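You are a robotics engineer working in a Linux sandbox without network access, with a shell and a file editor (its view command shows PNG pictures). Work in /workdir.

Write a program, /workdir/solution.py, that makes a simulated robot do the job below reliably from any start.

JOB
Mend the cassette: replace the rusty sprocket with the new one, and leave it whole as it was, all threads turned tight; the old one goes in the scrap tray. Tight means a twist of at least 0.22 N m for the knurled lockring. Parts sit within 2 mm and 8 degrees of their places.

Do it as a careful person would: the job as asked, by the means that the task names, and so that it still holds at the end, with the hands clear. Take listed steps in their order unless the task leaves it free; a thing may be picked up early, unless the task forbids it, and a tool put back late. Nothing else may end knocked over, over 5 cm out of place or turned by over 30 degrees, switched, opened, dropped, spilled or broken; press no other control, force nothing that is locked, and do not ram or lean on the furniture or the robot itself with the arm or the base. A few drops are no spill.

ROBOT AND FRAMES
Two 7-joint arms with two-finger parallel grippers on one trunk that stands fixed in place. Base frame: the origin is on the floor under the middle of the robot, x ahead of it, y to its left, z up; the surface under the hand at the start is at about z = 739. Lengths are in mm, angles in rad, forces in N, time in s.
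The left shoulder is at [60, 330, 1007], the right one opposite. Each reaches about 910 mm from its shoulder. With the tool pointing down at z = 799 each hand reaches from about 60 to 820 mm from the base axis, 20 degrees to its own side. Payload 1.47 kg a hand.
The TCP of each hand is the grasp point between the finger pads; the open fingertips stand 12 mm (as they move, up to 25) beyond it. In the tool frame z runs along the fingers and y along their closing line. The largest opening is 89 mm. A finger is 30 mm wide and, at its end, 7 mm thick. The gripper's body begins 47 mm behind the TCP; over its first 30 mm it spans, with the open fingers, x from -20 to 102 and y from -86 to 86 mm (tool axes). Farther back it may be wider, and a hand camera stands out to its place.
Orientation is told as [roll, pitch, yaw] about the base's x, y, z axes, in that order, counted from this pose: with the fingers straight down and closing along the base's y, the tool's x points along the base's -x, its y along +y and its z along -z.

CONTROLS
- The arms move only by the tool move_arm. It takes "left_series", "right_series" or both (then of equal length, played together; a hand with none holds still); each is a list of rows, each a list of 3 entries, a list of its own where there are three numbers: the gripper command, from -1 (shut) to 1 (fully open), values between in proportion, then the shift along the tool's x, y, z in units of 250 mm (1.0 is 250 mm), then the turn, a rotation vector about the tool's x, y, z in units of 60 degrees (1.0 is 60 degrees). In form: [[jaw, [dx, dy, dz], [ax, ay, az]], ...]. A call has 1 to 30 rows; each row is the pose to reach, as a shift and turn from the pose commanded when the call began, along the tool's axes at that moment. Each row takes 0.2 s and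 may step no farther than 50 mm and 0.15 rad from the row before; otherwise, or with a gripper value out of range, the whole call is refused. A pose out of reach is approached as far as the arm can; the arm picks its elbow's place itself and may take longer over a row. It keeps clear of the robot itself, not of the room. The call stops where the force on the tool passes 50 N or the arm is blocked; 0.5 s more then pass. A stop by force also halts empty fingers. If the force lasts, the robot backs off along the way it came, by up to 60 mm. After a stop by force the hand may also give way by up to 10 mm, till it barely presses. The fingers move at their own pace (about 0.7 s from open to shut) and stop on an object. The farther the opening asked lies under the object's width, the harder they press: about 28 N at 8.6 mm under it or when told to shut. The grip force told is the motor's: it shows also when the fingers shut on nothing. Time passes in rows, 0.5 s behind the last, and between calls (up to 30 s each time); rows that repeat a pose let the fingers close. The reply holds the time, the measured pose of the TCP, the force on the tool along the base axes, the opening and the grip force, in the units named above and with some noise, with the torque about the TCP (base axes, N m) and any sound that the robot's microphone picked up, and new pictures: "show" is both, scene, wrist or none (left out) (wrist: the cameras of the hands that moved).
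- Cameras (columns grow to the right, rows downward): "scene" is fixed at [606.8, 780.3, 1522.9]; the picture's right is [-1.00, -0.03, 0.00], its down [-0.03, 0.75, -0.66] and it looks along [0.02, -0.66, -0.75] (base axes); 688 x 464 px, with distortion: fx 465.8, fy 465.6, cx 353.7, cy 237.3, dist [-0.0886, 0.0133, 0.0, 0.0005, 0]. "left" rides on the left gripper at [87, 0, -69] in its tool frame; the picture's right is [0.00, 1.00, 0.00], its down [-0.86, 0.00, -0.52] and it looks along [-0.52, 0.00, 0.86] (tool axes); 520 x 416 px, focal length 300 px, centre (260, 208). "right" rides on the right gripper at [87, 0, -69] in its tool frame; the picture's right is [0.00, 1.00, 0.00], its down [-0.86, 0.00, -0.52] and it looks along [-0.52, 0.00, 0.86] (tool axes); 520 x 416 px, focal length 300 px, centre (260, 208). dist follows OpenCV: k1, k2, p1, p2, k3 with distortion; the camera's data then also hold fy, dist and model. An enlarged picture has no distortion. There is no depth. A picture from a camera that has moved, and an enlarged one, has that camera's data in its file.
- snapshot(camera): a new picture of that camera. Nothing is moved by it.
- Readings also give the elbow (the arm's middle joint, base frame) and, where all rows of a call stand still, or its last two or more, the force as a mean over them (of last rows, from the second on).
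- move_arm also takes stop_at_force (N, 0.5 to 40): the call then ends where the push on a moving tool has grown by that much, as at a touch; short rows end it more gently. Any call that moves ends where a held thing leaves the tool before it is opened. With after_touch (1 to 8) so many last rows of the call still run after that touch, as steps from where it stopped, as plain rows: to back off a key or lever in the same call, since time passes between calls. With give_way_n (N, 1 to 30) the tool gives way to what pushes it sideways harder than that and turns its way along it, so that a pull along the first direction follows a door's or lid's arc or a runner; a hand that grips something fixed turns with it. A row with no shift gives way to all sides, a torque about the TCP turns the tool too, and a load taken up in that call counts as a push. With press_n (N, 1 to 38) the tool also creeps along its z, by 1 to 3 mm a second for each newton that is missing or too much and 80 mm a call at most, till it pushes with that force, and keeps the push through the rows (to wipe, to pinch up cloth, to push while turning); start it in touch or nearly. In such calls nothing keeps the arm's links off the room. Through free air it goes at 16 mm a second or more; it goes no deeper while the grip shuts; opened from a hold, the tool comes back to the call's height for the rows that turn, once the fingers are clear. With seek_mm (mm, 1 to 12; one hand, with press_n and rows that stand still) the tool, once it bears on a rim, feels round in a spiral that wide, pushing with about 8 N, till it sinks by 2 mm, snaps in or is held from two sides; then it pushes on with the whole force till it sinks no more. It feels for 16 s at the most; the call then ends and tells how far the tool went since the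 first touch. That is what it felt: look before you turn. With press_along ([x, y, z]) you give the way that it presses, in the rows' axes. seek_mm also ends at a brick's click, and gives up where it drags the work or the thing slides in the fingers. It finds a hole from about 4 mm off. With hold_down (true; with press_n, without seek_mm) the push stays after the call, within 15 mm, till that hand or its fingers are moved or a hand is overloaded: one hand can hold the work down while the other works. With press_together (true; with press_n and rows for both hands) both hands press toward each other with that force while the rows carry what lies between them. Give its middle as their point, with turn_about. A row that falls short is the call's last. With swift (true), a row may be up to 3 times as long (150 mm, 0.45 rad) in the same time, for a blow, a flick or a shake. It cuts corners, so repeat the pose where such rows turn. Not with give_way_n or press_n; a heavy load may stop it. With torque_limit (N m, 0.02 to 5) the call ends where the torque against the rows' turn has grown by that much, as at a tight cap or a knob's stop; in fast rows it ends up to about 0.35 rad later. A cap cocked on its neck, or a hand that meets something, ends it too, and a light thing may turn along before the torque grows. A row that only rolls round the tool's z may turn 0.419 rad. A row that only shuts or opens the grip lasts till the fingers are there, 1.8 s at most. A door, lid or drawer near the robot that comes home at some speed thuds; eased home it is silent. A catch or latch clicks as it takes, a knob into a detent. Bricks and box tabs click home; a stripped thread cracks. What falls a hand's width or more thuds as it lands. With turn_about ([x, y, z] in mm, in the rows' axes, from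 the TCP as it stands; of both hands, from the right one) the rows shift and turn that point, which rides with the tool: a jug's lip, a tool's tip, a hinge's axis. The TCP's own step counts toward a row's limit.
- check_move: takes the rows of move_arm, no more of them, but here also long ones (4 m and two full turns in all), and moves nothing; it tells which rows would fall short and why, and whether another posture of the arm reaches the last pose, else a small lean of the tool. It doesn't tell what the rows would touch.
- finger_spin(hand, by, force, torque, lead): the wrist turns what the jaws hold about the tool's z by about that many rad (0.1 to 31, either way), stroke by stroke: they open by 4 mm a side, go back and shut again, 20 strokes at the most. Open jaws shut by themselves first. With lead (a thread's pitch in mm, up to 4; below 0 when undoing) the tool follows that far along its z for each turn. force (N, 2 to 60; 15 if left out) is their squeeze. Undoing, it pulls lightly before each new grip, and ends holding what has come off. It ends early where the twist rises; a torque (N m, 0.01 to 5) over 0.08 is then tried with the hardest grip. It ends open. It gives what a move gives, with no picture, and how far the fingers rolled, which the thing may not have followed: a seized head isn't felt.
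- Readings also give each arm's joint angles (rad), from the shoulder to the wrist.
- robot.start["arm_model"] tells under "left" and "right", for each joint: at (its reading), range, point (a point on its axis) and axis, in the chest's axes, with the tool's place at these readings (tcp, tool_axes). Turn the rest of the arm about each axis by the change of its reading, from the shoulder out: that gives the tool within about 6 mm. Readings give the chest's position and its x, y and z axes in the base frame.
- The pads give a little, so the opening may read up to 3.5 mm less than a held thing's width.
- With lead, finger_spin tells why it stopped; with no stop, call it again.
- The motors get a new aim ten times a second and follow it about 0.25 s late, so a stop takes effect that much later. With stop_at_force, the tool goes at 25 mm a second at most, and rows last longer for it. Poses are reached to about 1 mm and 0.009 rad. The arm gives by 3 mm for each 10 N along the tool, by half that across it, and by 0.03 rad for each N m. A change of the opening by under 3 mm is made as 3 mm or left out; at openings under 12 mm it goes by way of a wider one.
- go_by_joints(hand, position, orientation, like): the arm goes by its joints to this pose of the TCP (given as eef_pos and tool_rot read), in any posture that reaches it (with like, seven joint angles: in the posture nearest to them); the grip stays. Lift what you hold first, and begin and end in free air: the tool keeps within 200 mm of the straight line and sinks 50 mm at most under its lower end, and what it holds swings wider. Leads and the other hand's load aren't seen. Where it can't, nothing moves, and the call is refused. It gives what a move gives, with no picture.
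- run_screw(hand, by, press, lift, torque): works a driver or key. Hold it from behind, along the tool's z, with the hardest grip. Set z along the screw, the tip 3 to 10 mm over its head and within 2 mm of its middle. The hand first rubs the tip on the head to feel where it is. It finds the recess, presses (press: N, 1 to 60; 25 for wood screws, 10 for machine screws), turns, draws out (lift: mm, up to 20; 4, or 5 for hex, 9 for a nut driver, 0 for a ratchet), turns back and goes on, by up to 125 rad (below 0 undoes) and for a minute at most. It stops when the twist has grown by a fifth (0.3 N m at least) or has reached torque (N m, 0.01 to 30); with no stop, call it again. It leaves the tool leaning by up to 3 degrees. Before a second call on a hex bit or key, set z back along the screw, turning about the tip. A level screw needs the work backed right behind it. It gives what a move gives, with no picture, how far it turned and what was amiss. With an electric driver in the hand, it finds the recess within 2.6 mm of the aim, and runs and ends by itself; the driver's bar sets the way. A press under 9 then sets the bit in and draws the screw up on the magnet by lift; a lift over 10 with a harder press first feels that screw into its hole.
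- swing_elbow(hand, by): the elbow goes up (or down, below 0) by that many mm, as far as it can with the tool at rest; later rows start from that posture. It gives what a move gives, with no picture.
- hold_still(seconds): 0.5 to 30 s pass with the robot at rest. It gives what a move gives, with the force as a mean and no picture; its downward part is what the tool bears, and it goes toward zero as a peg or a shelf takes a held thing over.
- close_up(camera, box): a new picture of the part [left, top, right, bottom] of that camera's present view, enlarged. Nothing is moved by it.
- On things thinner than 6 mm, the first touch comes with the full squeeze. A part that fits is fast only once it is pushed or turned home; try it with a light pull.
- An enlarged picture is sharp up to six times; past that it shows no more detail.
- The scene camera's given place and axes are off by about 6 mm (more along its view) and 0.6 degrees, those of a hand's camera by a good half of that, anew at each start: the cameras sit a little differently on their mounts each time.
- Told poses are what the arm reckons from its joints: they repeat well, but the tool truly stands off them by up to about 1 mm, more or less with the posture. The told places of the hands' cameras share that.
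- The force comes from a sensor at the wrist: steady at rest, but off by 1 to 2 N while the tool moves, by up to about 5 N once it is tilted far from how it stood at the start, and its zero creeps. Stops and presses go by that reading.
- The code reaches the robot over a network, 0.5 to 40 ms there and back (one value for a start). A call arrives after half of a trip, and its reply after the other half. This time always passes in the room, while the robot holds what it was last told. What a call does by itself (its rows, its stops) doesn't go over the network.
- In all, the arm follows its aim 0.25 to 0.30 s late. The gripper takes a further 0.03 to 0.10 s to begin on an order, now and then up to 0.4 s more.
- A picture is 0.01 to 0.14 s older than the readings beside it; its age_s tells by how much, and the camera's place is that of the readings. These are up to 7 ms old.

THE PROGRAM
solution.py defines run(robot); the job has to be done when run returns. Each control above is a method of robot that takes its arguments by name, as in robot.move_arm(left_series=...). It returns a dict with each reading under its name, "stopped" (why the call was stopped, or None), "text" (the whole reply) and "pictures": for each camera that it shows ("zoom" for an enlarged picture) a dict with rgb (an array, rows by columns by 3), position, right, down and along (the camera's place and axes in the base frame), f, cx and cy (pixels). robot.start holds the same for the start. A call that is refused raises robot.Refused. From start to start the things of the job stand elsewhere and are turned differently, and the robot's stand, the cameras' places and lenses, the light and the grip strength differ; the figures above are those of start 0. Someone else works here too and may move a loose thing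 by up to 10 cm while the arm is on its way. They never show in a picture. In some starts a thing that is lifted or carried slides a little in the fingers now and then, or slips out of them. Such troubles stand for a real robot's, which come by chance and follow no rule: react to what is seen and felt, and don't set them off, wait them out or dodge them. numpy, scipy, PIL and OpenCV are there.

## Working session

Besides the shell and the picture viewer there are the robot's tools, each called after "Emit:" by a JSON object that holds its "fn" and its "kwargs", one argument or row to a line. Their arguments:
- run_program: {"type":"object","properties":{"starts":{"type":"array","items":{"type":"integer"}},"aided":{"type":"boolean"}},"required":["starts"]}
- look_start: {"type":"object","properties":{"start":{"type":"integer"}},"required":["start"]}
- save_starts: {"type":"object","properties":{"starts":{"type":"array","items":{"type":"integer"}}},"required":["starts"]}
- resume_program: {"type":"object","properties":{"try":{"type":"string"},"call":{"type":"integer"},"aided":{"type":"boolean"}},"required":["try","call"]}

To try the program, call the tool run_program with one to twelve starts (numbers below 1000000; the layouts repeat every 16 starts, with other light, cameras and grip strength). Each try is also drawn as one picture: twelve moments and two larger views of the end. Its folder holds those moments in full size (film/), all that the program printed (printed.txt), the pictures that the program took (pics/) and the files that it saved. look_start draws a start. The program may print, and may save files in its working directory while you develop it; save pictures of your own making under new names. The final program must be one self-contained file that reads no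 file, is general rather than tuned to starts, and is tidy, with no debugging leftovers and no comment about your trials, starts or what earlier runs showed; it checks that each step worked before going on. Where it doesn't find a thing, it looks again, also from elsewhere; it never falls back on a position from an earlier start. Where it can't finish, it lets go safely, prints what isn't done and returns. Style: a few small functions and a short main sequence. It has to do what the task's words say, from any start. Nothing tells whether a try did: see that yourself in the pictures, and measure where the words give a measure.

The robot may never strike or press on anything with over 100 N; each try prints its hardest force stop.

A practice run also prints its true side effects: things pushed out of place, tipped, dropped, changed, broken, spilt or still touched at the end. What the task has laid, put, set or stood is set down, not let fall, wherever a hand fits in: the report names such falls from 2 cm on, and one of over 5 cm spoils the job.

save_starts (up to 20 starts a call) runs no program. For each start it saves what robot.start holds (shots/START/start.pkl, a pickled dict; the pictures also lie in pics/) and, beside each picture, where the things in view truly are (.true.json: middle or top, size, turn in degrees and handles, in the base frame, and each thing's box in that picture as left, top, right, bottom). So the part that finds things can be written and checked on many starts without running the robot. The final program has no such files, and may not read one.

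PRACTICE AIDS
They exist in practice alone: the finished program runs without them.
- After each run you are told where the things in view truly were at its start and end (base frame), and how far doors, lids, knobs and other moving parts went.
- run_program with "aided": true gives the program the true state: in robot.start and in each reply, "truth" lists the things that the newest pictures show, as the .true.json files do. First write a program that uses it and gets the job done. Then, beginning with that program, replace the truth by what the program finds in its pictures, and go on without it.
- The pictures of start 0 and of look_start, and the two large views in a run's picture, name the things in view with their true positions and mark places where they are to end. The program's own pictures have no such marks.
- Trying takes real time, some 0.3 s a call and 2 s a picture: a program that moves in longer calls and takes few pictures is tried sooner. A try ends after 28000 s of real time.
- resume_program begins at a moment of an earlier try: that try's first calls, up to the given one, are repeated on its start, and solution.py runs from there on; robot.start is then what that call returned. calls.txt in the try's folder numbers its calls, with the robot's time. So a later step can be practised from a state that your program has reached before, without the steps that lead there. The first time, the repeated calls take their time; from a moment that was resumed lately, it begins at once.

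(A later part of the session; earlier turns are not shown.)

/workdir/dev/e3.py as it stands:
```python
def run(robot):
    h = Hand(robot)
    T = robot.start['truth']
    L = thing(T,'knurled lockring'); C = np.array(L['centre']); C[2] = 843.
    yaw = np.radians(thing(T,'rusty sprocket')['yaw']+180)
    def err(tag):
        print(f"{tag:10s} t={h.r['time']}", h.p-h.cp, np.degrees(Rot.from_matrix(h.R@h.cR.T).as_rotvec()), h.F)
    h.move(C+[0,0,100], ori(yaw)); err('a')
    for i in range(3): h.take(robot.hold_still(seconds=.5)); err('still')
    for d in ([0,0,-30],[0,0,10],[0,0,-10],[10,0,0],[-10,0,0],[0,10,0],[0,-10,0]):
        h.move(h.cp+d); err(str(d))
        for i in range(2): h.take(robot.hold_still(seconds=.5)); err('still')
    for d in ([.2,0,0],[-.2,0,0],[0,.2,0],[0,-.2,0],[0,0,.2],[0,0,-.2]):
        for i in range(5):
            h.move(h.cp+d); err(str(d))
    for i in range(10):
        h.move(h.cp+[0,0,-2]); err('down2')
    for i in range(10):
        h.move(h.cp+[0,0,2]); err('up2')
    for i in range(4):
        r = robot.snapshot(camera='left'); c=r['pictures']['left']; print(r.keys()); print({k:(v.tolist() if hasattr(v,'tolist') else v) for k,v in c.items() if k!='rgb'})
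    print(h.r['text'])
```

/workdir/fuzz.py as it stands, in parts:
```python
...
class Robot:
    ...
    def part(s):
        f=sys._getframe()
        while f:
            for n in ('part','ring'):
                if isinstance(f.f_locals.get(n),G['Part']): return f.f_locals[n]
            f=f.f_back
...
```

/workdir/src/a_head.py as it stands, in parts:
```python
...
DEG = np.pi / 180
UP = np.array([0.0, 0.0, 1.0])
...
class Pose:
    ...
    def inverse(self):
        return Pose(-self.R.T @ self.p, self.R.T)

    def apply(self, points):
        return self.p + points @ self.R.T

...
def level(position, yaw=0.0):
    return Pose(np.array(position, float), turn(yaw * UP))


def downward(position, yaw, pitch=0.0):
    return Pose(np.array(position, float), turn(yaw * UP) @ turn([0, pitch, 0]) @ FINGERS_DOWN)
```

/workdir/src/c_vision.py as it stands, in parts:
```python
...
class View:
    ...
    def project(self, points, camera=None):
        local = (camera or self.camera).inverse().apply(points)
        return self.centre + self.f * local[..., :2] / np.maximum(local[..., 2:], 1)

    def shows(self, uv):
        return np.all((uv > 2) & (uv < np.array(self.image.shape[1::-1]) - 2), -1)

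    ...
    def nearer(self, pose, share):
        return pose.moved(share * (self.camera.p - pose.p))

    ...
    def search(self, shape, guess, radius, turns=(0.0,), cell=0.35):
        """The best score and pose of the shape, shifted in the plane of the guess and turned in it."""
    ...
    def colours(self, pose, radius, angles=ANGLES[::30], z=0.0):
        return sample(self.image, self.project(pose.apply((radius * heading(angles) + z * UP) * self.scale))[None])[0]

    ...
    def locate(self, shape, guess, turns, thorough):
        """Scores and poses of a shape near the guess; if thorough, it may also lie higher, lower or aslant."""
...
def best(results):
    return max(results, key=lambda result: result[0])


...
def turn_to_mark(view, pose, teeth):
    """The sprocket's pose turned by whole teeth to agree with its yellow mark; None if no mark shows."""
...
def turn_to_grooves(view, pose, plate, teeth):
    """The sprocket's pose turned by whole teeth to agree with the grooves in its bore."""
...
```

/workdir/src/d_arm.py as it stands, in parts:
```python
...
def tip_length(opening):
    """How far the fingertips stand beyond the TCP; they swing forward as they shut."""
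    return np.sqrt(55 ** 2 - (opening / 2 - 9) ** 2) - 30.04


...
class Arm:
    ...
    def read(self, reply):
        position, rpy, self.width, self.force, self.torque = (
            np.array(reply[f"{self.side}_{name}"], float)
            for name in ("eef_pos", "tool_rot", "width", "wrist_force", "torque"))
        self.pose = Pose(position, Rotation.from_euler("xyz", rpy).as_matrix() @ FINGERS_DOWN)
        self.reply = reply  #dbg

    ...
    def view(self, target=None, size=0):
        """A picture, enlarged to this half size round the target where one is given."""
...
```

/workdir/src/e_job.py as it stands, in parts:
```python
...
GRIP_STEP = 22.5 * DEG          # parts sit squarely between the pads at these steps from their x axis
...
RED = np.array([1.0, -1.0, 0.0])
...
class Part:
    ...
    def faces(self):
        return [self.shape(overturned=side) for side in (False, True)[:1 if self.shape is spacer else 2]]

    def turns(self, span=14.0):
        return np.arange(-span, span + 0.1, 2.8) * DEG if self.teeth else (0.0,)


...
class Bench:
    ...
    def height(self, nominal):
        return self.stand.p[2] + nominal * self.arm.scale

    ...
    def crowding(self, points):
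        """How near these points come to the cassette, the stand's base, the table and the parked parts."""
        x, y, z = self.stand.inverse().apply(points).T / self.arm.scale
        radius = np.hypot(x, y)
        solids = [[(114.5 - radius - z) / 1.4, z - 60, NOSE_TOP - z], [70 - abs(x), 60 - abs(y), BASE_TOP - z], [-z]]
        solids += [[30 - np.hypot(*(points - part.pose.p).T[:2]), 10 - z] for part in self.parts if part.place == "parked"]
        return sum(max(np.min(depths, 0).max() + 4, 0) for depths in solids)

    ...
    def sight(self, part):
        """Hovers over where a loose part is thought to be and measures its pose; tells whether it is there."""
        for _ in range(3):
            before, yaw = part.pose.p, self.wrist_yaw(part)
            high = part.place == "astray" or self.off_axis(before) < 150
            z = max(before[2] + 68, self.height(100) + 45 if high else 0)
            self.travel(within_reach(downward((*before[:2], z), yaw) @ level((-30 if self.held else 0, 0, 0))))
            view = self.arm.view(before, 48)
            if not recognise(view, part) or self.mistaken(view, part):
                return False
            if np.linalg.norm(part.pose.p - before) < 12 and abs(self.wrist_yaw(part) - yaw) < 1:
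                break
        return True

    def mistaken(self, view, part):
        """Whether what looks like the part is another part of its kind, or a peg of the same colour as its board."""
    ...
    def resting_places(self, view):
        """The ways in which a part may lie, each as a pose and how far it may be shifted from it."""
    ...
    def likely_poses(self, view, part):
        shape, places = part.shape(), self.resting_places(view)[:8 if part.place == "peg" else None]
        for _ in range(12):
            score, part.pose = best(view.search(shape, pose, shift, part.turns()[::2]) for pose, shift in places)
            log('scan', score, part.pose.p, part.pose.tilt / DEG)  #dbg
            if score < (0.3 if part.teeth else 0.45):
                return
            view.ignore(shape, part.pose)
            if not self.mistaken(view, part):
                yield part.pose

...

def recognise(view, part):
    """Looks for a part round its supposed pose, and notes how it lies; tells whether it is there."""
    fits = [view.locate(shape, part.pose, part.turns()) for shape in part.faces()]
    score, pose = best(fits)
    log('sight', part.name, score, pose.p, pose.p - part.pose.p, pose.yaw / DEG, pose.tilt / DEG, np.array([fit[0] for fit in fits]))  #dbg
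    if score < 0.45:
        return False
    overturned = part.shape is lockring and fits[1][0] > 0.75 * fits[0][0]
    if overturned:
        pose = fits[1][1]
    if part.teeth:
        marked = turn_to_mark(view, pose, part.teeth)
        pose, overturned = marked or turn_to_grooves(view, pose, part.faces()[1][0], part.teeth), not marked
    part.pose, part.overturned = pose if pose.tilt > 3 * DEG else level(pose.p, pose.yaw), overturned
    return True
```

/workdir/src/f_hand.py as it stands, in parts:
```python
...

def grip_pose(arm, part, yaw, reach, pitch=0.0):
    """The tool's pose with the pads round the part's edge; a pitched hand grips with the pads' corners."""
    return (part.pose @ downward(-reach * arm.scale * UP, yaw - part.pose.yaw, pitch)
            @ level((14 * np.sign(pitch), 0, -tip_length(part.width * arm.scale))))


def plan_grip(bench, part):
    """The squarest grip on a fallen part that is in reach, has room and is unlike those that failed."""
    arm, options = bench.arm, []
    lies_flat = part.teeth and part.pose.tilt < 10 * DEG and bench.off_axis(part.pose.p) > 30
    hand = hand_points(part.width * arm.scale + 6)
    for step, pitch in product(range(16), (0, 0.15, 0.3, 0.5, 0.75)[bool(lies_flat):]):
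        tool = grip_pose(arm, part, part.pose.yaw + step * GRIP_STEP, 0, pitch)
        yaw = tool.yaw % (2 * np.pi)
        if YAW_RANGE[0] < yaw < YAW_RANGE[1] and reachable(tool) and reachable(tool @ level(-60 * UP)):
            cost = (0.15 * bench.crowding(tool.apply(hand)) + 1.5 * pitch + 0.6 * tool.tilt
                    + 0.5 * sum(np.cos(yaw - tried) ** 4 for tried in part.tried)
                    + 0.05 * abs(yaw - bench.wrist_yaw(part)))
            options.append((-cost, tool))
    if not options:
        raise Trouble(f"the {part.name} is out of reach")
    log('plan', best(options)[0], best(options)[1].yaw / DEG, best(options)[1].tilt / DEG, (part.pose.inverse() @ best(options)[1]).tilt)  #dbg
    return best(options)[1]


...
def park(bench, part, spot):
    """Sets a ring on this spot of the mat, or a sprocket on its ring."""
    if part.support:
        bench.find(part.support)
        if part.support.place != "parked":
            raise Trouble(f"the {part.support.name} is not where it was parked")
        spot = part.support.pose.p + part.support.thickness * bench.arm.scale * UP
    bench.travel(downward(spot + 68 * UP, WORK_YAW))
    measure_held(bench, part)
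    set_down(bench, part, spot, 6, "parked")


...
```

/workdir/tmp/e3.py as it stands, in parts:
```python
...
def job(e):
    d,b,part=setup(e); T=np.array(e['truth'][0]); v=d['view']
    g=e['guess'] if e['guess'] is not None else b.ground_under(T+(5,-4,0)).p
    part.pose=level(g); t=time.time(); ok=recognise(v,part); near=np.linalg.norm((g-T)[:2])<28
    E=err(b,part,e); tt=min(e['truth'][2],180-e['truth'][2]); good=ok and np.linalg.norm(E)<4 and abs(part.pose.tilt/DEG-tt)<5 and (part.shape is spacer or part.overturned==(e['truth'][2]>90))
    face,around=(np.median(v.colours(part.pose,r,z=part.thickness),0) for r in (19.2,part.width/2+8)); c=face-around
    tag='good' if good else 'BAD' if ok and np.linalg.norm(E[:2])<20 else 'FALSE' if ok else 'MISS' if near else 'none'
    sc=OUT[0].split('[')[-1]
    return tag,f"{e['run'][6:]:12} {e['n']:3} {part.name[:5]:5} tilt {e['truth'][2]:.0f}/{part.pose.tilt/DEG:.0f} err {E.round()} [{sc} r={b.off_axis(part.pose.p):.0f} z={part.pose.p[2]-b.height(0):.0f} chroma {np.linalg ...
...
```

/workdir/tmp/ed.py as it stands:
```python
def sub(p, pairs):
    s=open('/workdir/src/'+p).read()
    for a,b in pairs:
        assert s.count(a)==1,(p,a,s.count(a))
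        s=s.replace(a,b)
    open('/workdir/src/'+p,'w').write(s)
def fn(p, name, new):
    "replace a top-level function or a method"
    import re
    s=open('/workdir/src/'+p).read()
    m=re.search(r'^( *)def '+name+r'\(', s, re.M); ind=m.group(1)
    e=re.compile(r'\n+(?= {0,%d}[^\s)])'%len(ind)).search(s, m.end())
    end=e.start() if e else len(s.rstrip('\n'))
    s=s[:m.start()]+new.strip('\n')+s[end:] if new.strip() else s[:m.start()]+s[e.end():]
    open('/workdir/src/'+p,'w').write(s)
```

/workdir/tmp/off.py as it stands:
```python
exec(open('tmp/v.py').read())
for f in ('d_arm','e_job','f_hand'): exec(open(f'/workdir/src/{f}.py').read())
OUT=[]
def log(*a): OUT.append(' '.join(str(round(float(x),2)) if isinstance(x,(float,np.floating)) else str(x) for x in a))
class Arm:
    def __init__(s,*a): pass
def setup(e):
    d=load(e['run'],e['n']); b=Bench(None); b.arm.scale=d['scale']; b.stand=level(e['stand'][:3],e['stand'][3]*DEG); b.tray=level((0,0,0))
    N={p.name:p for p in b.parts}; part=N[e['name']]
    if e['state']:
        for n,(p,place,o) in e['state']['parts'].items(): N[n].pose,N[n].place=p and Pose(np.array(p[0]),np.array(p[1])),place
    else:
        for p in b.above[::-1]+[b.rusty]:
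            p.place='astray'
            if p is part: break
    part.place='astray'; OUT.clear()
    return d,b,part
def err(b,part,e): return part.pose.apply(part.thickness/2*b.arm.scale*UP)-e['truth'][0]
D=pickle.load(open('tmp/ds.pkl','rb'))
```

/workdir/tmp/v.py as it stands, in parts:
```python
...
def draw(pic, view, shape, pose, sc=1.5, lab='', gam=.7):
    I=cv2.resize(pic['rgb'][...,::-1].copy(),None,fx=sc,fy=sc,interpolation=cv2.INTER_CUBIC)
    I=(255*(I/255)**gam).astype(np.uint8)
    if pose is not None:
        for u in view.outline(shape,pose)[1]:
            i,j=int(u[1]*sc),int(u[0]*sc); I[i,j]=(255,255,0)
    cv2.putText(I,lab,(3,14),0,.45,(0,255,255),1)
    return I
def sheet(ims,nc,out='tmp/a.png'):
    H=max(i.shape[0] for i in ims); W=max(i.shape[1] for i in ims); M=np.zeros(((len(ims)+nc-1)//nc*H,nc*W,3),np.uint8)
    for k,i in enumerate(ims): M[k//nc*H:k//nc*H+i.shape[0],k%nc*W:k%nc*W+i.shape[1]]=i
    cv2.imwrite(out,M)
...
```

```bash
cd /workdir && cat > tmp/edit1.py <<'EOF'
exec(open('tmp/ed.py').read())
s=open('src/e_job.py').read()
i=s.index('def recognise(view, part):')
open('src/e_job.py','w').write(s[:i])
fn('e_job.py','mistaken','''
    def credible(self, view, part, pose):
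        """Whether the part can lie there, has its own colour and is not another one of its kind."""
        off_axis = self.off_axis(pose.p)
        lowest = pose.p[2] - part.width / 2 * np.sin(pose.tilt)
        on_cassette = off_axis < 45 and pose.p[2] > self.height(part.seat - 3 - 0.8 * off_axis)
        face, around = (np.median(view.colours(pose, radius, z=part.thickness), 0)
                        for radius in (21 if part.teeth else 19.2, part.width / 2 + 8))
        if part.teeth:
            coloured = (face @ RED > 0.33) == (part is self.rusty)
        else:
            coloured = off_axis < 130 or np.std(face - around) > 0.05 or np.mean(around - face) > 0.4
        taken = any(other is not part and other.teeth == part.teeth and other.pose and other.place != "hub"
                    and np.linalg.norm((other.pose.p - pose.p)[:2]) < 10 for other in self.parts)
        return (on_cassette or self.height(-5) < lowest < self.height(23)) and coloured and not taken

    def recognise(self, view, part, thorough):
        """Looks for a part round its supposed pose, and notes how it lies; tells whether it is there."""
        fits = [best((score * self.credible(view, part, pose), pose)
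                     for score, pose in view.locate(shape, part.pose, part.turns(), thorough))
                for shape in part.faces()]
        overturned = part.shape is lockring and fits[1][0] > 0.85 * fits[0][0]
        score, pose = fits[1] if overturned else best(fits)
        log('sight', part.name, score, pose.p, pose.p - part.pose.p, pose.yaw / DEG, pose.tilt / DEG, np.median(view.colours(pose, 21, z=part.thickness), 0) @ RED, thorough, np.array([fit[0] for fit in fits]))  #dbg
        if score < (0.47 if thorough else 0.58):
            return False
        if part.teeth:
            marked = turn_to_mark(view, pose, part.teeth)
            pose, overturned = marked or turn_to_grooves(view, pose, part.faces()[1][0], part.teeth), not marked
        part.pose, part.overturned = pose if pose.tilt > 3 * DEG else level(pose.p, pose.yaw), overturned
        return True
''')
sub('e_job.py',[("            if not recognise(view, part) or self.mistaken(view, part):\n","            if not (part.place != \"astray\" and self.recognise(view, part, False) or self.recognise(view, part, True)):\n"),
("            if not self.mistaken(view, part):\n","            if self.credible(view, part, part.pose):\n")])
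EOF
python3 tmp/edit1.py && tail -25 src/e_job.py && sed -i 's/ok=recognise(v,part)/ok=b.recognise(v,part,True)/' tmp/e3.py && cat tmp/v.py && time python3 tmp/e3.py
```

```text
                   for _ in islice(self.likely_poses(view, part), 2))

    def whereabouts(self, part, last):
        position, flat = part.pose.p, part.pose.tilt < 5 * DEG
        if part is self.rusty and np.linalg.norm((position - self.tray.p) * (1, 1, 2)) < 60:
            return "tray"
        if part is self.new and flat and self.off_axis(position) > 130 and position[2] > self.height(11):
            return "peg"
        if part.place == "parked" and flat and not part.overturned and np.linalg.norm(position - last.p) < 8:
            return "parked"
        return "astray"

    def find(self, part):
        """Looks for a part where it was last, then all over the table."""
        last = part.pose
        if part.place == "hub":
            self.sight_stand(WORK_YAW)
            part.pose = self.on_axis(part.seat)
        elif last and self.sight(part) or self.scan(part):
            part.place = self.whereabouts(part, last)
        else:
            part.pose, part.place = last, "astray"
            raise Trouble(f"the {part.name} is nowhere to be seen")


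import pickle, sys, time, json, glob
for f in ('a_head','b_shapes','c_vision'): exec(open(f'/workdir/src/{f}.py').read())
np.set_printoptions(precision=2, suppress=True, linewidth=200)
def mount_of(d): return Pose(np.array(d[:3],float), turn(d[3:]))
def draw(pic, view, shape, pose, sc=1.5, lab='', gam=.7):
    I=cv2.resize(pic['rgb'][...,::-1].copy(),None,fx=sc,fy=sc,interpolation=cv2.INTER_CUBIC)
    I=(255*(I/255)**gam).astype(np.uint8)
    if pose is not None:
        for u in view.outline(shape,pose)[1]:
            i,j=int(u[1]*sc),int(u[0]*sc); I[i,j]=(255,255,0)
    cv2.putText(I,lab,(3,14),0,.45,(0,255,255),1)
    return I
def sheet(ims,nc,out='tmp/a.png'):
    H=max(i.shape[0] for i in ims); W=max(i.shape[1] for i in ims); M=np.zeros(((len(ims)+nc-1)//nc*H,nc*W,3),np.uint8)
    for k,i in enumerate(ims): M[k//nc*H:k//nc*H+i.shape[0],k%nc*W:k%nc*W+i.shape[1]]=i
    cv2.imwrite(out,M)
def full(n=6, lift=.4):
    s=bare_stand(); z=FIRST_SEAT
    L=[sprocket(14,z),spacer(z+SPROCKET),sprocket(13,z+PITCH),spacer(z+PITCH+SPROCKET),sprocket(12,z+2*PITCH),lockring(90.2+lift)]
    for l in L[:n]: s=s+l
    return s
def load(run,i):
    d=pickle.load(open(f'{run}/v{i:03d}.pkl','rb')); d['view']=View(d['pic'],Pose(*d['mount']),d['scale']); d['tool']=Pose(*d['tool']); return d
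import re
def entries(run, key):
    "yield (picture index, numbers, line) for log lines starting with key"
    pic=0
    for l in open(f'{run}/log.txt'):
        if l.startswith('   picture'): pic=int(l.split()[1])
        elif l.startswith(key): yield pic,[float(x) for x in re.findall(r'-?\d+\.\d*',l)],l.strip()
Still running in the background as job /tmp/bash_jobs.1000/7321cf6140bd (pid 6593).
```

```bash
cd /workdir && tail -n +55 /tmp/bash_jobs.1000/7321cf6140bd/stdout | cut -c1-170; cat /tmp/bash_jobs.1000/7321cf6140bd/stderr
```

```text
        elif l.startswith(key): yield pic,[float(x) for x in re.findall(r'-?\d+\.\d*',l)],l.strip()
Counter({'good': 81, 'none': 52, 'MISS': 8, 'BAD': 5, 'FALSE': 1})
BAD 27_start4     12 12 to tilt 175/0 err [ 1.  0. -3.] [0.69 0.77] r=106 z=-1 chroma 0.19 red 0.12 ['   grooves [62.8  64.14 72.36] 4'] 11s
BAD 27_start4     13 12 to tilt 175/0 err [ 2.  0. -3.] [0.68 0.76] r=105 z=-1 chroma 0.18 red 0.13 ['   grooves [55.13 59.62 64.44] 4'] 10s
BAD 27_start5     11 lockr tilt 180/8 err [-4. -2.  6.] [0.65 0.68] r=88 z=6 chroma 0.19 red 0.10 [] 6s
BAD 27_start7     19 12 to tilt 32/0 err [  1.  -4. -15.] [0.6  0.73] r=251 z=-1 chroma 0.19 red 0.12 [] 11s
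BAD 27_start7     31 13 to tilt 13/0 err [-4.  2. -5.] [0.68 0.72] r=170 z=2 chroma 0.19 red 0.12 [] 11s
FALSE 27_start2     15 lockr tilt 180/39 err [46. -4. 61.] [0.54 0.43] r=8 z=79 chroma 0.11 red 0.00 [] 5s
MISS 25_start11    13 12 to tilt 43/0 err [22. -9.  7.] [0.36 0.34] r=0 z=88 chroma 0.10 red 0.08 [] 10s
MISS 25_start11    14 12 to tilt 43/0 err [0. 0. 1.] [0.35 0.32] r=24 z=82 chroma 0.10 red 0.03 [] 10s
MISS 25_start5     10 lockr tilt 89/0 err [ 5. -4. -3.] [0.26 0.23] r=846 z=9 chroma 0.17 red 0.18 [] 5s
MISS 25_start5     13 12 to tilt 43/0 err [22. 15.  9.] [0.34 0.33] r=0 z=92 chroma 0.13 red 0.20 [] 11s
MISS 25_start6     19 13 to tilt 43/0 err [21. 14.  8.] [0.34 0.34] r=0 z=88 chroma 0.19 red 0.23 [] 10s
MISS 27_start10    28 13 to tilt 40/0 err [24. -3.  8.] [0. 0.] r=0 z=92 chroma 0.39 red 0.30 [] 12s
MISS 27_start10    42 rusty tilt 29/0 err [ 5. -4.  1.] [0.45 0.4 ] r=0 z=92 chroma 0.58 red 0.56 [] 12s
MISS 27_start2     24 lockr tilt 180/0 err [ 16. -12.  54.] [0. 0.] r=34 z=71 chroma 0.15 red -0.01 [] 6s
good 25_start1     13 12 to tilt 180/0 err [-0.  1. -1.] [0.66 0.87] r=87 z=-1 chroma 0.22 red 0.00 ['   grooves [80.02 80.06 89.47] 8'] 10s
good 25_start6     13 12 to tilt 156/25 err [ 1.  1. -1.] [0.55 0.62] r=81 z=9 chroma 0.21 red 0.12 ['   grooves [68.28 70.55 76.61] 1'] 10s
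good 27_start1     21 13 to tilt 180/0 err [-1. -1. -1.] [0.74 0.73] r=103 z=-1 chroma 0.21 red 0.13 ['   grooves [58.75 59.02 86.66] 9'] 11s
good 27_start1     23 13 to tilt 180/0 err [-1. -0. -0.] [0.74 0.73] r=104 z=-0 chroma 0.23 red 0.15 ['   grooves [58.85 58.9  87.18] 9'] 10s
good 27_start1     28 13 to tilt 166/14 err [ 1.  1. -0.] [0.72 0.73] r=195 z=6 chroma 0.22 red 0.15 ['   grooves [51.22 53.55 76.29] 6'] 11s
good 27_start14    27 13 to tilt 156/25 err [ 1. -0. -0.] [0.63 0.69] r=79 z=10 chroma 0.20 red 0.08 ['   grooves [46.02 49.33 72.24] 0'] 11s
good 27_start14    29 13 to tilt 156/25 err [ 1. -0. -0.] [0.73 0.8 ] r=80 z=10 chroma 0.22 red 0.07 ['   grooves [40.43 45.43 67.61] 0'] 11s
good 27_start14    31 13 to tilt 156/24 err [ 1. -0. -1.] [0.57 0.79] r=80 z=10 chroma 0.22 red 0.07 ['   grooves [42.1  45.76 68.47] 0'] 12s
good 27_start4     15 12 to tilt 180/0 err [ 1.  1. -1.] [0.67 0.76] r=105 z=-1 chroma 0.19 red 0.13 ['   grooves [57.7  61.97 67.56] 4'] 10s
good 27_start4     40 rusty tilt 29/28 err [ 1.  1. -2.] [0.56 0.37] r=8 z=86 chroma 0.56 red 0.54 [] 12s
good 27_start4     42 rusty tilt 29/29 err [ 1.  1. -2.] [0.55 0.39] r=8 z=86 chroma 0.55 red 0.54 [] 12s
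good 27_start5     20 12 to tilt 180/4 err [ 1. -0. -1.] [0.38 0.54] r=119 z=-1 chroma 0.23 red 0.16 ['   grooves [51.43 57.47 57.96] 1'] 11s
good 27_start5     22 12 to tilt 180/0 err [ 1. -0. -2.] [0.66 0.56] r=119 z=-2 chroma 0.24 red 0.16 ['   grooves [70.33 71.71 80.14] 10'] 10s
good 27_start5     24 12 to tilt 180/0 err [ 0. -0. -2.] [0.67 0.56] r=119 z=-1 chroma 0.25 red 0.17 ['   grooves [69.66 70.99 79.32] 10'] 12s
good 27_start5     28 12 to tilt 180/0 err [ 1. -0. -2.] [0.73 0.7 ] r=112 z=-2 chroma 0.24 red 0.16 ['   grooves [72.64 74.22 82.3 ] 10'] 13s
good 27_start5     29 12 to tilt 180/0 err [ 1. -0. -2.] [0.72 0.69] r=112 z=-2 chroma 0.24 red 0.16 ['   grooves [66.24 68.06 76.  ] 10'] 10s
good 27_start5     33 12 to tilt 180/0 err [-2. -2. -1.] [0.64 0.7 ] r=93 z=-0 chroma 0.26 red 0.17 ['   grooves [67.22 69.35 76.58] 9'] 12s
good 27_start5     34 12 to tilt 180/0 err [-2. -2. -2.] [0.62 0.69] r=93 z=-1 chroma 0.24 red 0.15 ['   grooves [66.87 68.86 74.92] 9'] 10s
good 27_start5     36 12 to tilt 180/0 err [ 0. -1. -2.] [0.62 0.67] r=93 z=-1 chroma 0.24 red 0.15 ['   grooves [66.8  67.22 75.62] 9'] 11s
good 27_start5     37 12 to tilt 180/0 err [-0. -0. -1.] [0.61 0.66] r=94 z=-1 chroma 0.24 red 0.15 ['   grooves [66.46 69.62 74.76] 9'] 10s
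good 27_start6     16 12 to tilt 180/0 err [-0. -1. -1.] [0.75 0.72] r=103 z=-1 chroma 0.15 red 0.12 ['   grooves [76.96 76.96 85.94] 7'] 10s
good 27_start6     18 12 to tilt 180/0 err [-0. -1. -1.] [0.75 0.72] r=103 z=-1 chroma 0.15 red 0.12 ['   grooves [75.89 75.89 85.49] 7'] 10s
good 27_start6     20 12 to tilt 180/0 err [ 0.  0. -1.] [0.75 0.71] r=88 z=-1 chroma 0.15 red 0.12 ['   grooves [75.33 75.35 84.52] 7'] 10s
good 27_start6     21 12 to tilt 180/0 err [-0.  1. -0.] [0.75 0.72] r=89 z=-1 chroma 0.15 red 0.12 ['   grooves [76.89 76.89 85.86] 7'] 10s
good 27_start6     23 12 to tilt 180/0 err [-2.  3.  0.] [0.71 0.66] r=80 z=-0 chroma 0.16 red 0.12 ['   grooves [75.3  75.34 84.82] 7'] 10s
good 27_start6     24 12 to tilt 180/0 err [-2.  2. -1.] [0.71 0.67] r=80 z=-1 chroma 0.17 red 0.12 ['   grooves [76.79 76.79 86.45] 7'] 10s
good 27_start6     26 12 to tilt 180/0 err [-0.  1. -1.] [0.58 0.55] r=69 z=-1 chroma 0.17 red 0.12 ['   grooves [53.3  53.4  62.19] 7'] 10s
good 27_start6     27 12 to tilt 180/0 err [ 0.  2. -1.] [0.54 0.5 ] r=68 z=-1 chroma 0.20 red 0.13 ['   grooves [42.43 42.5  52.81] 7'] 10s
good 27_start6     29 12 to tilt 180/0 err [ 1. -0. -1.] [0.53 0.5 ] r=68 z=-1 chroma 0.20 red 0.13 ['   grooves [42.27 42.33 52.26] 7'] 10s
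good 27_start7     12 12 to tilt 180/0 err [-0. -0. -2.] [0.65 0.7 ] r=140 z=-2 chroma 0.17 red 0.11 ['   grooves [75.46 75.46 84.89] 9'] 11s
good 27_start7     13 12 to tilt 180/0 err [-0. -1. -2.] [0.64 0.69] r=140 z=-2 chroma 0.17 red 0.11 ['   grooves [75.73 75.73 84.86] 9'] 10s
good 27_start7     15 12 to tilt 180/0 err [-1. -1. -2.] [0.64 0.69] r=141 z=-2 chroma 0.17 red 0.11 ['   grooves [75.05 75.05 84.77] 9'] 10s
good 27_start7     45 rusty tilt 0/0 err [0. 1. 0.] [0.72 0.49] r=1 z=94 chroma 0.51 red 0.59 [] 12s

real	11m23.676s
user	19m26.903s
sys	0m1.273s
```

```bash
cd /workdir && cat > tmp/e4.py <<'EOF'
exec(open('tmp/off.py').read())
want=[('27_start4',12),('27_start5',11),('27_start7',19),('27_start7',31),('27_start2',15),('25_start11',13),('25_start11',14),('25_start5',13),('25_start6',19),('27_start10',28),('27_start10',42),('27_start2',24)]
ims=[]
for r,n in want:
    e=[e for e in D if e['run'][6:]==r and e['n']==n][0]
    d,b,part=setup(e)
    I=draw(d['pic'],d['view'],None,None,sc=.75,lab=f'{r} {n} {part.name}')
    u=d['view'].project(np.array(e['truth'][0]))*.75; cv2.circle(I,(int(u[0]),int(u[1])),3,(0,0,255),-1)
    print(r,n,e['truth'],b.stand.inverse().apply(np.array(e['truth'][0])))
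    ims.append(I)
sheet(ims,4)
EOF
python3 tmp/e4.py
```

```text
27_start4 12 ([528.0, 160.0, 735.0], 106.0, 175.0) [ -10.56 -106.42    2.72]
27_start5 11 ([603.0, 56.0, 748.0], 50.0, 180.0) [ 19.02 -81.17   5.21]
27_start7 19 ([473.0, 8.0, 760.0], 177.0, 32.0) [ 102.44 -229.25   14.62]
27_start7 31 ([560.0, 148.0, 753.0], -117.0, 13.0) [ -46.51 -159.55    7.61]
27_start2 15 ([617.0, 134.0, 759.0], 10.0, 180.0) [ -1.39 -50.82  21.6 ]
25_start11 13 ([699.0, 100.0, 813.0], -94.0, 43.0) [ -7.76 -22.51  81.75]
25_start11 14 ([699.0, 100.0, 813.0], -94.0, 43.0) [ -7.76 -22.51  81.75]
25_start5 13 ([659.0, 71.0, 827.0], -83.0, 43.0) [ 12.07 -23.61  84.12]
25_start6 19 ([625.0, 91.0, 818.0], -85.0, 43.0) [ 11.5  -22.78  80.5 ]
27_start10 28 ([605.0, 137.0, 829.0], -81.0, 40.0) [ -5.32 -23.21  85.2 ]
27_start10 42 ([624.0, 138.0, 836.0], -96.0, 29.0) [-4.51 -4.11 92.2 ]
27_start2 24 ([617.0, 134.0, 759.0], 10.0, 180.0) [ -1.39 -50.82  21.6 ]
```

View /workdir/tmp/a.png

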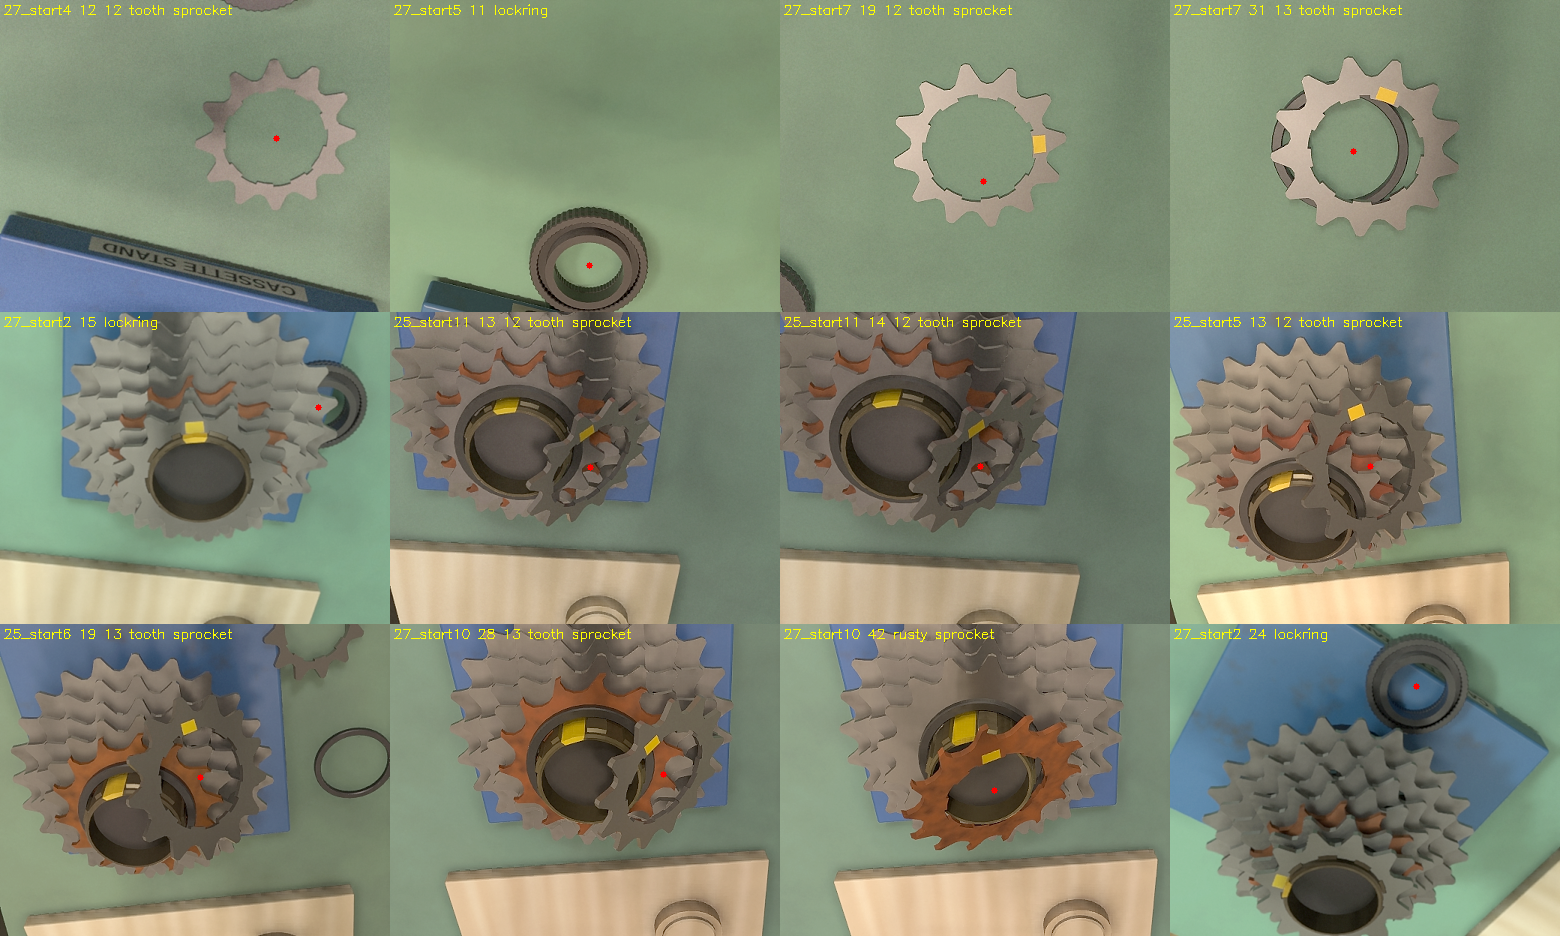

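```bash
cd /workdir && cat > tmp/e5.py <<'EOF'
exec(open('tmp/off.py').read())
cv2.setNumThreads(1)
def job(e):
    d,b,part=setup(e); T=np.array(e['truth'][0]); v=d['view']; t=time.time()
    uv=v.project(T); shown=v.shows(uv)
    res=[]
    for k,p in enumerate(islice(b.likely_poses(v,part),6)):
        sc=float(OUT[-1].split()[1]); E=np.linalg.norm(v.project(p.p)-uv)
        res.append(f"{sc:.2f}{'*' if E<12 else ''}(r{b.off_axis(p.p):.0f})")
    return f"{e['run'][6:]:11} {e['n']:3} {part.name[:5]:5} tilt {e['truth'][2]:3.0f} r={b.off_axis(T):3.0f} z={T[2]-b.height(0):3.0f} {'shown' if shown else 'out  '} {' '.join(res)} n={len(OUT)} {time.time()-t:.0f}s"
from multiprocessing import Pool
W=[e for e in D if e['wide']]
print(len(W))
S=[];seen={}
for e in W:
    k=(e['run'],e['name'],tuple(e['truth'][0])); seen[k]=seen.get(k,0)+1
    if seen[k]<=1: S.append(e)
print(len(S))
for r in Pool(2).imap(job,S): print(r,flush=True)
EOF
time python3 tmp/e5.py
```

```text
84
37
25_start13   11 lockr tilt   0 r=  1 z= 96 shown 0.76*(r1) n=2 1s
25_start7    11 lockr tilt  11 r= 12 z=101 shown 0.56*(r10) n=2 1s
25_start8    11 lockr tilt   0 r=  1 z= 94 shown 0.73*(r1) n=2 1s
25_start9    11 lockr tilt   0 r=  0 z= 98 shown 0.73*(r2) n=2 1s
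27_start1    20 13 to tilt 180 r=103 z=  1 shown 0.81*(r103) 0.51(r162) 0.34(r161) n=5 6s
27_start1    24 13 to tilt 166 r=196 z=  7 shown 0.54(r157) 0.47*(r194) 0.30(r163) n=4 4s
27_start1    35 lower tilt 180 r= 54 z= 19 shown 0.67(r41) 0.47(r165) n=5 2s
27_start10   10 lockr tilt   0 r=  1 z= 97 shown 0.79*(r2) n=2 1s
27_start10   19 upper tilt   0 r= 90 z=  1 shown 0.79*(r90) 0.77(r32) n=5 2s
27_start10   22 upper tilt   0 r=154 z=  1 shown 0.76(r32) n=3 2s
27_start10   29 13 to tilt  40 r= 24 z= 85 shown 0.45(r167) 0.44*(r23) 0.31(r164) n=5 6s
27_start10   43 rusty tilt  29 r=  6 z= 92 shown 0.37*(r9) n=5 6s
27_start14   10 lockr tilt   0 r=152 z=  4 shown 0.88*(r152) 0.50(r2) n=4 2s
27_start14   28 13 to tilt 156 r= 81 z= 11 shown 0.58*(r78) 0.47(r166) n=4 5s
27_start14   38 lower tilt 148 r= 85 z= 10 shown 0.87*(r83) 0.70(r37) n=6 3s
27_start2    10 lockr tilt 180 r= 51 z= 22 shown 0.51(r1) 0.51*(r50) n=3 1s
27_start4    14 12 to tilt 180 r=106 z=  1 shown 0.71*(r106) 0.32(r8) n=3 3s
27_start4    22 upper tilt 180 r=113 z=  1 shown 0.78(r31) 0.67*(r113) n=5 2s
27_start4    28 13 to tilt   0 r= 87 z=  1 shown 0.81*(r87) 0.58(r161) 0.34(r178) n=5 6s
27_start4    41 rusty tilt  29 r= 10 z= 89 shown 0.41*(r10) n=5 6s
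27_start4    52 rusty tilt  41 r= 24 z= 83 out    n=3 4s
27_start5    10 lockr tilt 180 r= 83 z=  5 shown 0.91*(r83) 0.50(r1) 0.49*(r84) n=4 2s
27_start5    16 lockr tilt   0 r=266 z=  5 shown 0.93*(r264) 0.51(r1) n=3 2s
27_start5    21 12 to tilt 180 r=120 z=  1 shown 0.80*(r120) 0.45(r6) n=3 3s
27_start5    27 12 to tilt 180 r=112 z=  1 shown 0.74*(r112) n=2 2s
27_start5    32 12 to tilt 180 r= 90 z=  1 shown 0.58*(r93) n=2 2s
27_start5    35 12 to tilt 180 r= 93 z=  1 shown 0.55*(r94) n=2 2s
27_start6    10 lockr tilt   0 r=  0 z= 92 shown 0.78*(r1) n=2 1s
27_start6    15 12 to tilt 180 r=103 z=  1 shown 0.78*(r103) 0.46(r5) n=3 3s
27_start6    19 12 to tilt 180 r= 88 z=  1 shown 0.69*(r88) 0.35(r6) n=3 3s
27_start6    22 12 to tilt 180 r= 78 z=  1 shown 0.64*(r79) 0.36(r6) n=3 3s
27_start6    25 12 to tilt 180 r= 69 z=  1 shown 0.44*(r68) 0.34(r6) n=3 3s
27_start6    28 12 to tilt 180 r= 70 z=  1 shown 0.34(r6) 0.30*(r73) n=3 3s
27_start7    14 12 to tilt 180 r=140 z=  1 shown 0.59*(r141) n=2 2s
27_start7    16 12 to tilt  32 r=251 z= 15 shown 0.72*(r251) n=2 2s
27_start7    25 upper tilt   0 r=  0 z= 90 shown 0.79*(r3) 0.52*(r41) n=4 2s
27_start7    30 13 to tilt  13 r=166 z=  8 shown 0.62*(r171) 0.50(r168) n=4 5s
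real	0m56.375s
user	1m38.909s
sys	0m0.371s
```

```bash
cd /workdir && sed -i "s/^want=.*/want=[('27_start1',35),('27_start10',22),('27_start2',10),('27_start6',28)]/; s/sc=.75/sc=1.4/; s/)\*.75/)*1.4/; s/sheet(ims,4)/sheet(ims,2)/" tmp/e4.py && python3 tmp/e4.py
```

```text
27_start1 35 ([641.0, 88.0, 749.0], -108.0, 180.0) [ -5.21 -54.12  18.9 ]
27_start10 22 ([506.0, 228.0, 745.0], -90.0, 0.0) [-105.44 -112.9     1.21]
27_start2 10 ([617.0, 134.0, 759.0], 10.0, 180.0) [ -1.39 -50.82  21.6 ]
27_start6 28 ([577.0, 100.0, 738.0], -143.0, 180.0) [ -3.57 -69.51   0.51]
```

View /workdir/tmp/a.png

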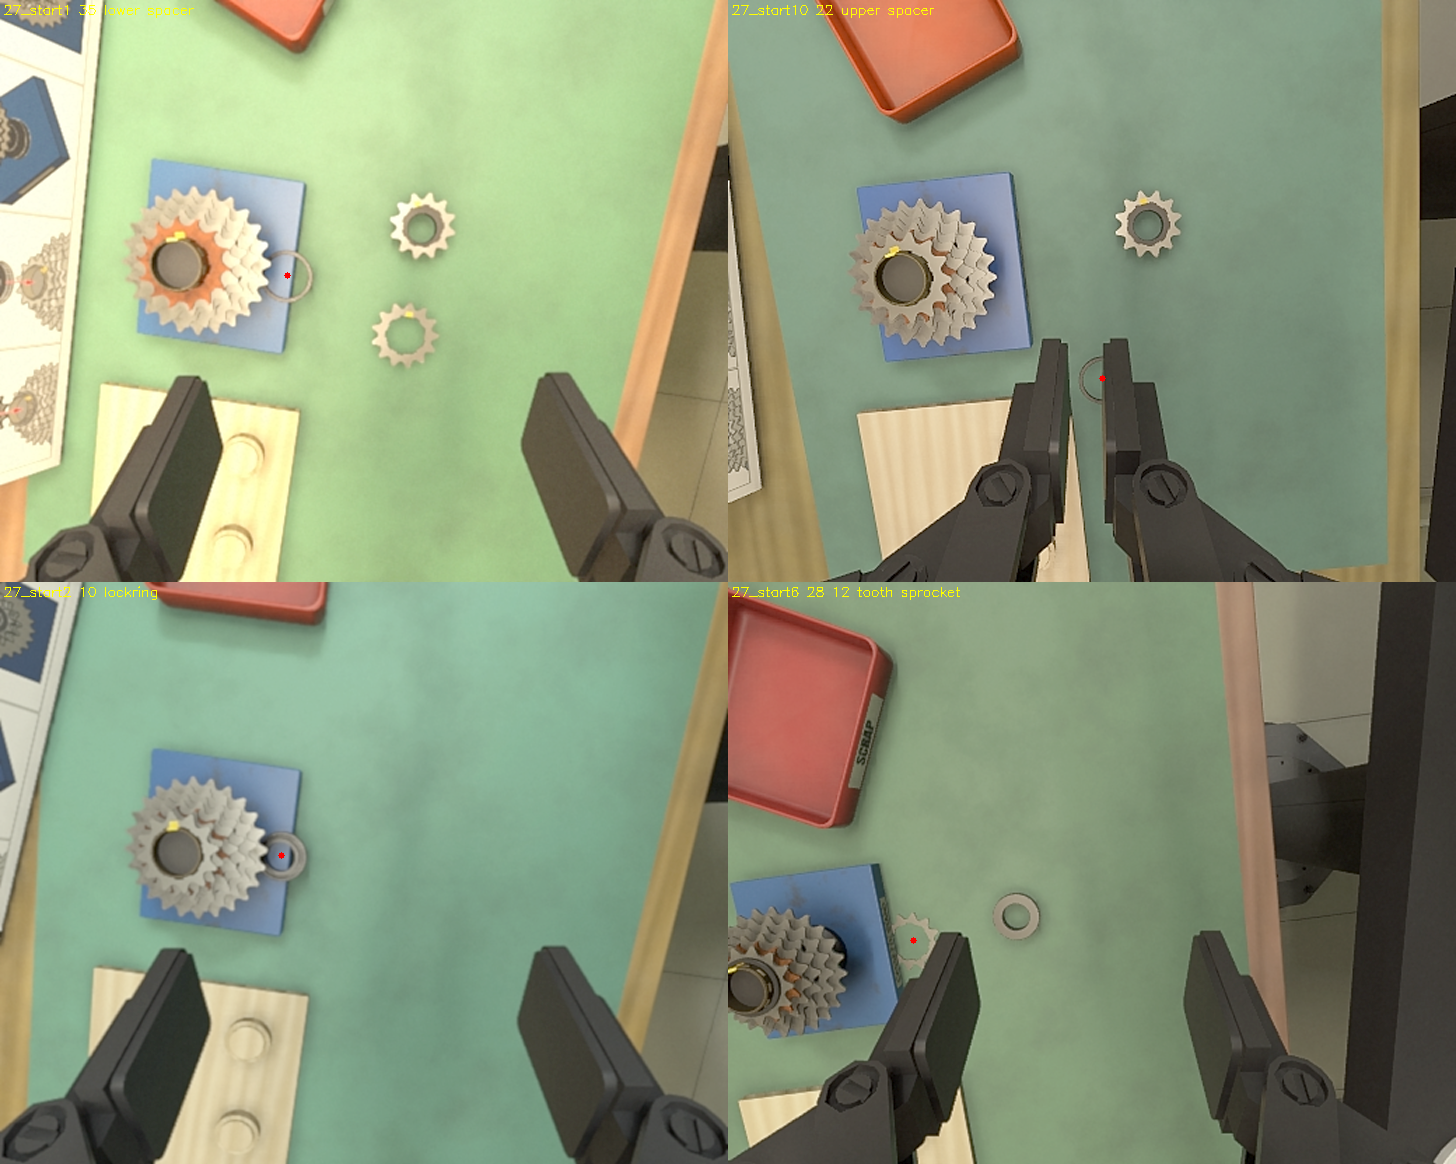

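```bash
cd /workdir && cat > tmp/edit2.py <<'EOF'
exec(open('tmp/ed.py').read())
fn('e_job.py','credible','''
    def can_rest(self, view, part, pose):
        """Whether the part would lie on the cassette, or on something low where the camera can see it."""
        off_axis, z = self.off_axis(pose.p), pose.p[2]
        if off_axis < 45 and z > self.height(part.seat - 3 - 0.8 * off_axis):
            return True
        in_line = view.nearer(pose, (self.height(70) - z) / (view.camera.p[2] - z))
        lowest = z - part.width / 2 * np.sin(pose.tilt)
        return self.off_axis(in_line.p) > 30 and self.height(-5) < lowest < self.height(23)

    def credible(self, view, part, pose):
        """Whether the part can lie there, has its own colour and is not another one of its kind."""
        face, around = (np.median(view.colours(pose, radius, z=part.thickness), 0)
                        for radius in (21 if part.teeth else 19.2, part.width / 2 + 8))
        if part.teeth:
            coloured = (face @ RED > 0.33) == (part is self.rusty)
        else:       # the empty pegs look like rings, but have the colour of their board
            coloured = self.off_axis(pose.p) < 130 or np.std(face - around) > 0.05 or np.mean(around - face) > 0.4
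        taken = any(other is not part and bool(other.teeth) == bool(part.teeth) and other.place in ("parked", "peg")
                    and other.pose and np.linalg.norm((other.pose.p - pose.p)[:2]) < 10 for other in self.parts)
        return coloured and not taken and self.can_rest(view, part, pose)
''')
sub('e_job.py',[("if score < (0.3 if part.teeth else 0.45):","if score < (0.3 if part.teeth else 0.36):"),
("islice(self.likely_poses(view, part), 2)","islice(self.likely_poses(view, part), 3)"),
("""        shape, places = part.shape(), self.resting_places(view)[:8 if part.place == "peg" else None]
        for _ in range(12):
            score, part.pose = best(view.search(shape, pose, shift, part.turns()[::2]) for pose, shift in places)
""","""        places = self.resting_places(view)[:8 if part.place == "peg" else None]
        for _ in range(12):
            score, part.pose, shape = best((*view.search(shape, pose, shift, part.turns()[::2]), shape)
                                           for pose, shift in places for shape in part.faces())
"""),
])
fn('f_hand.py','grip_pose','''
def grip_pose(arm, part, yaw, reach, pitch=0.0, aside=0.0):
    """The tool's pose with the pads round the part's edge; a hand set aside grips with the pads' corners."""
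    return (part.pose @ downward(-reach * arm.scale * UP, yaw - part.pose.yaw, pitch)
            @ level((aside, 0, -tip_length(part.width * arm.scale))))
''')
sub('f_hand.py',[("""    for step, pitch in product(range(16), (0, 0.15, 0.3, 0.5, 0.75)[bool(lies_flat):]):
        tool = grip_pose(arm, part, part.pose.yaw + step * GRIP_STEP, 0, pitch)
""","""    ways = [(pitch, 14) for pitch in (0.15, 0.3, 0.5, 0.75)] + [(0, aside) for aside in (0, -11, 11) if not lies_flat]
    for step, (pitch, aside) in product(range(16), ways):
        tool = grip_pose(arm, part, part.pose.yaw + step * GRIP_STEP, 0, pitch, aside)
"""),
("""            cost = (0.15 * bench.crowding(tool.apply(hand)) + 1.5 * pitch + 0.6 * tool.tilt
""","""            cost = (0.2 * bench.crowding(tool.apply(hand)) + 1.5 * pitch + 0.01 * abs(aside) + 0.6 * tool.tilt
"""),
("""        spot = part.support.pose.p + part.support.thickness * bench.arm.scale * UP
""","""        aside = 4.5 if part.support is bench.lockring else 0        # in the middle, its bore would cling to that ring
        spot = part.support.pose.p + (0, aside, part.support.thickness * bench.arm.scale)
""")])
EOF
python3 tmp/edit2.py && time python3 tmp/e5.py
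```

```text
84
37
25_start13   11 lockr tilt   0 r=  1 z= 96 shown 0.76*(r1) n=3 3s
25_start7    11 lockr tilt  11 r= 12 z=101 shown 0.56*(r10) n=2 2s
25_start8    11 lockr tilt   0 r=  1 z= 94 shown 0.73*(r1) n=3 3s
25_start9    11 lockr tilt   0 r=  0 z= 98 shown 0.73*(r2) 0.36(r73) n=3 3s
27_start1    20 13 to tilt 180 r=103 z=  1 shown 0.81*(r103) 0.34(r161) n=5 11s
27_start1    24 13 to tilt 166 r=196 z=  7 shown 0.48*(r194) 0.31(r163) n=4 9s
27_start1    35 lower tilt 180 r= 54 z= 19 shown 0.47(r165) 0.45*(r61) 0.41(r1) 0.40(r67) 0.39(r300) 0.38(r193) n=10 5s
27_start10   10 lockr tilt   0 r=  1 z= 97 shown 0.79*(r2) n=4 4s
27_start10   19 upper tilt   0 r= 90 z=  1 shown 0.79*(r90) 0.37(r286) 0.37(r67) n=8 4s
27_start10   22 upper tilt   0 r=154 z=  1 shown 0.37(r2) n=5 2s
27_start10   29 13 to tilt  40 r= 24 z= 85 shown 0.44*(r23) 0.31(r164) n=5 11s
27_start10   43 rusty tilt  29 r=  6 z= 92 shown 0.37*(r9) n=5 12s
27_start14   10 lockr tilt   0 r=152 z=  4 shown 0.88*(r152) 0.50(r2) n=5 5s
27_start14   28 13 to tilt 156 r= 81 z= 11 shown 0.60*(r78) 0.43(r2) n=4 8s
27_start14   38 lower tilt 148 r= 85 z= 10 shown 0.87*(r83) 0.40(r1) 0.40(r294) n=8 4s
27_start2    10 lockr tilt 180 r= 51 z= 22 shown 0.51(r1) 0.51*(r50) 0.38(r67) n=5 5s
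27_start4    14 12 to tilt 180 r=106 z=  1 shown 0.71*(r106) 0.33(r8) n=3 7s
27_start4    22 upper tilt 180 r=113 z=  1 shown 0.67*(r113) 0.40(r290) 0.37(r101) n=7 3s
27_start4    28 13 to tilt   0 r= 87 z=  1 shown 0.81*(r87) 0.36(r5) 0.34(r178) n=5 11s
27_start4    41 rusty tilt  29 r= 10 z= 89 shown 0.41*(r10) n=5 12s
27_start4    52 rusty tilt  41 r= 24 z= 83 out    n=3 8s
27_start5    10 lockr tilt 180 r= 83 z=  5 shown 0.91*(r83) 0.50(r1) 0.49*(r84) n=5 5s
27_start5    16 lockr tilt   0 r=266 z=  5 shown 0.93*(r264) 0.51(r1) 0.36(r117) n=6 6s
27_start5    21 12 to tilt 180 r=120 z=  1 shown 0.80*(r120) 0.45(r6) n=3 6s
27_start5    27 12 to tilt 180 r=112 z=  1 shown 0.75*(r112) n=2 4s
27_start5    32 12 to tilt 180 r= 90 z=  1 shown 0.60*(r92) n=2 4s
27_start5    35 12 to tilt 180 r= 93 z=  1 shown 0.56*(r94) n=2 4s
27_start6    10 lockr tilt   0 r=  0 z= 92 shown 0.78*(r1) n=3 3s
27_start6    15 12 to tilt 180 r=103 z=  1 shown 0.78*(r103) 0.46(r5) n=3 6s
27_start6    19 12 to tilt 180 r= 88 z=  1 shown 0.69*(r88) 0.35(r6) n=3 6s
27_start6    22 12 to tilt 180 r= 78 z=  1 shown 0.64*(r79) 0.36(r6) n=3 6s
27_start6    25 12 to tilt 180 r= 69 z=  1 shown 0.45*(r68) 0.34(r6) n=3 6s
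27_start6    28 12 to tilt 180 r= 70 z=  1 shown 0.34(r6) 0.31*(r68) n=3 6s
27_start7    14 12 to tilt 180 r=140 z=  1 shown 0.59*(r141) n=2 4s
27_start7    16 12 to tilt  32 r=251 z= 15 shown 0.75*(r251) n=2 4s
27_start7    25 upper tilt   0 r=  0 z= 90 shown 0.79*(r3) 0.37(r126) n=6 3s
27_start7    30 13 to tilt  13 r=166 z=  8 shown 0.62*(r171) n=4 9s
real	1m52.034s
user	3m26.919s
sys	0m0.533s
```

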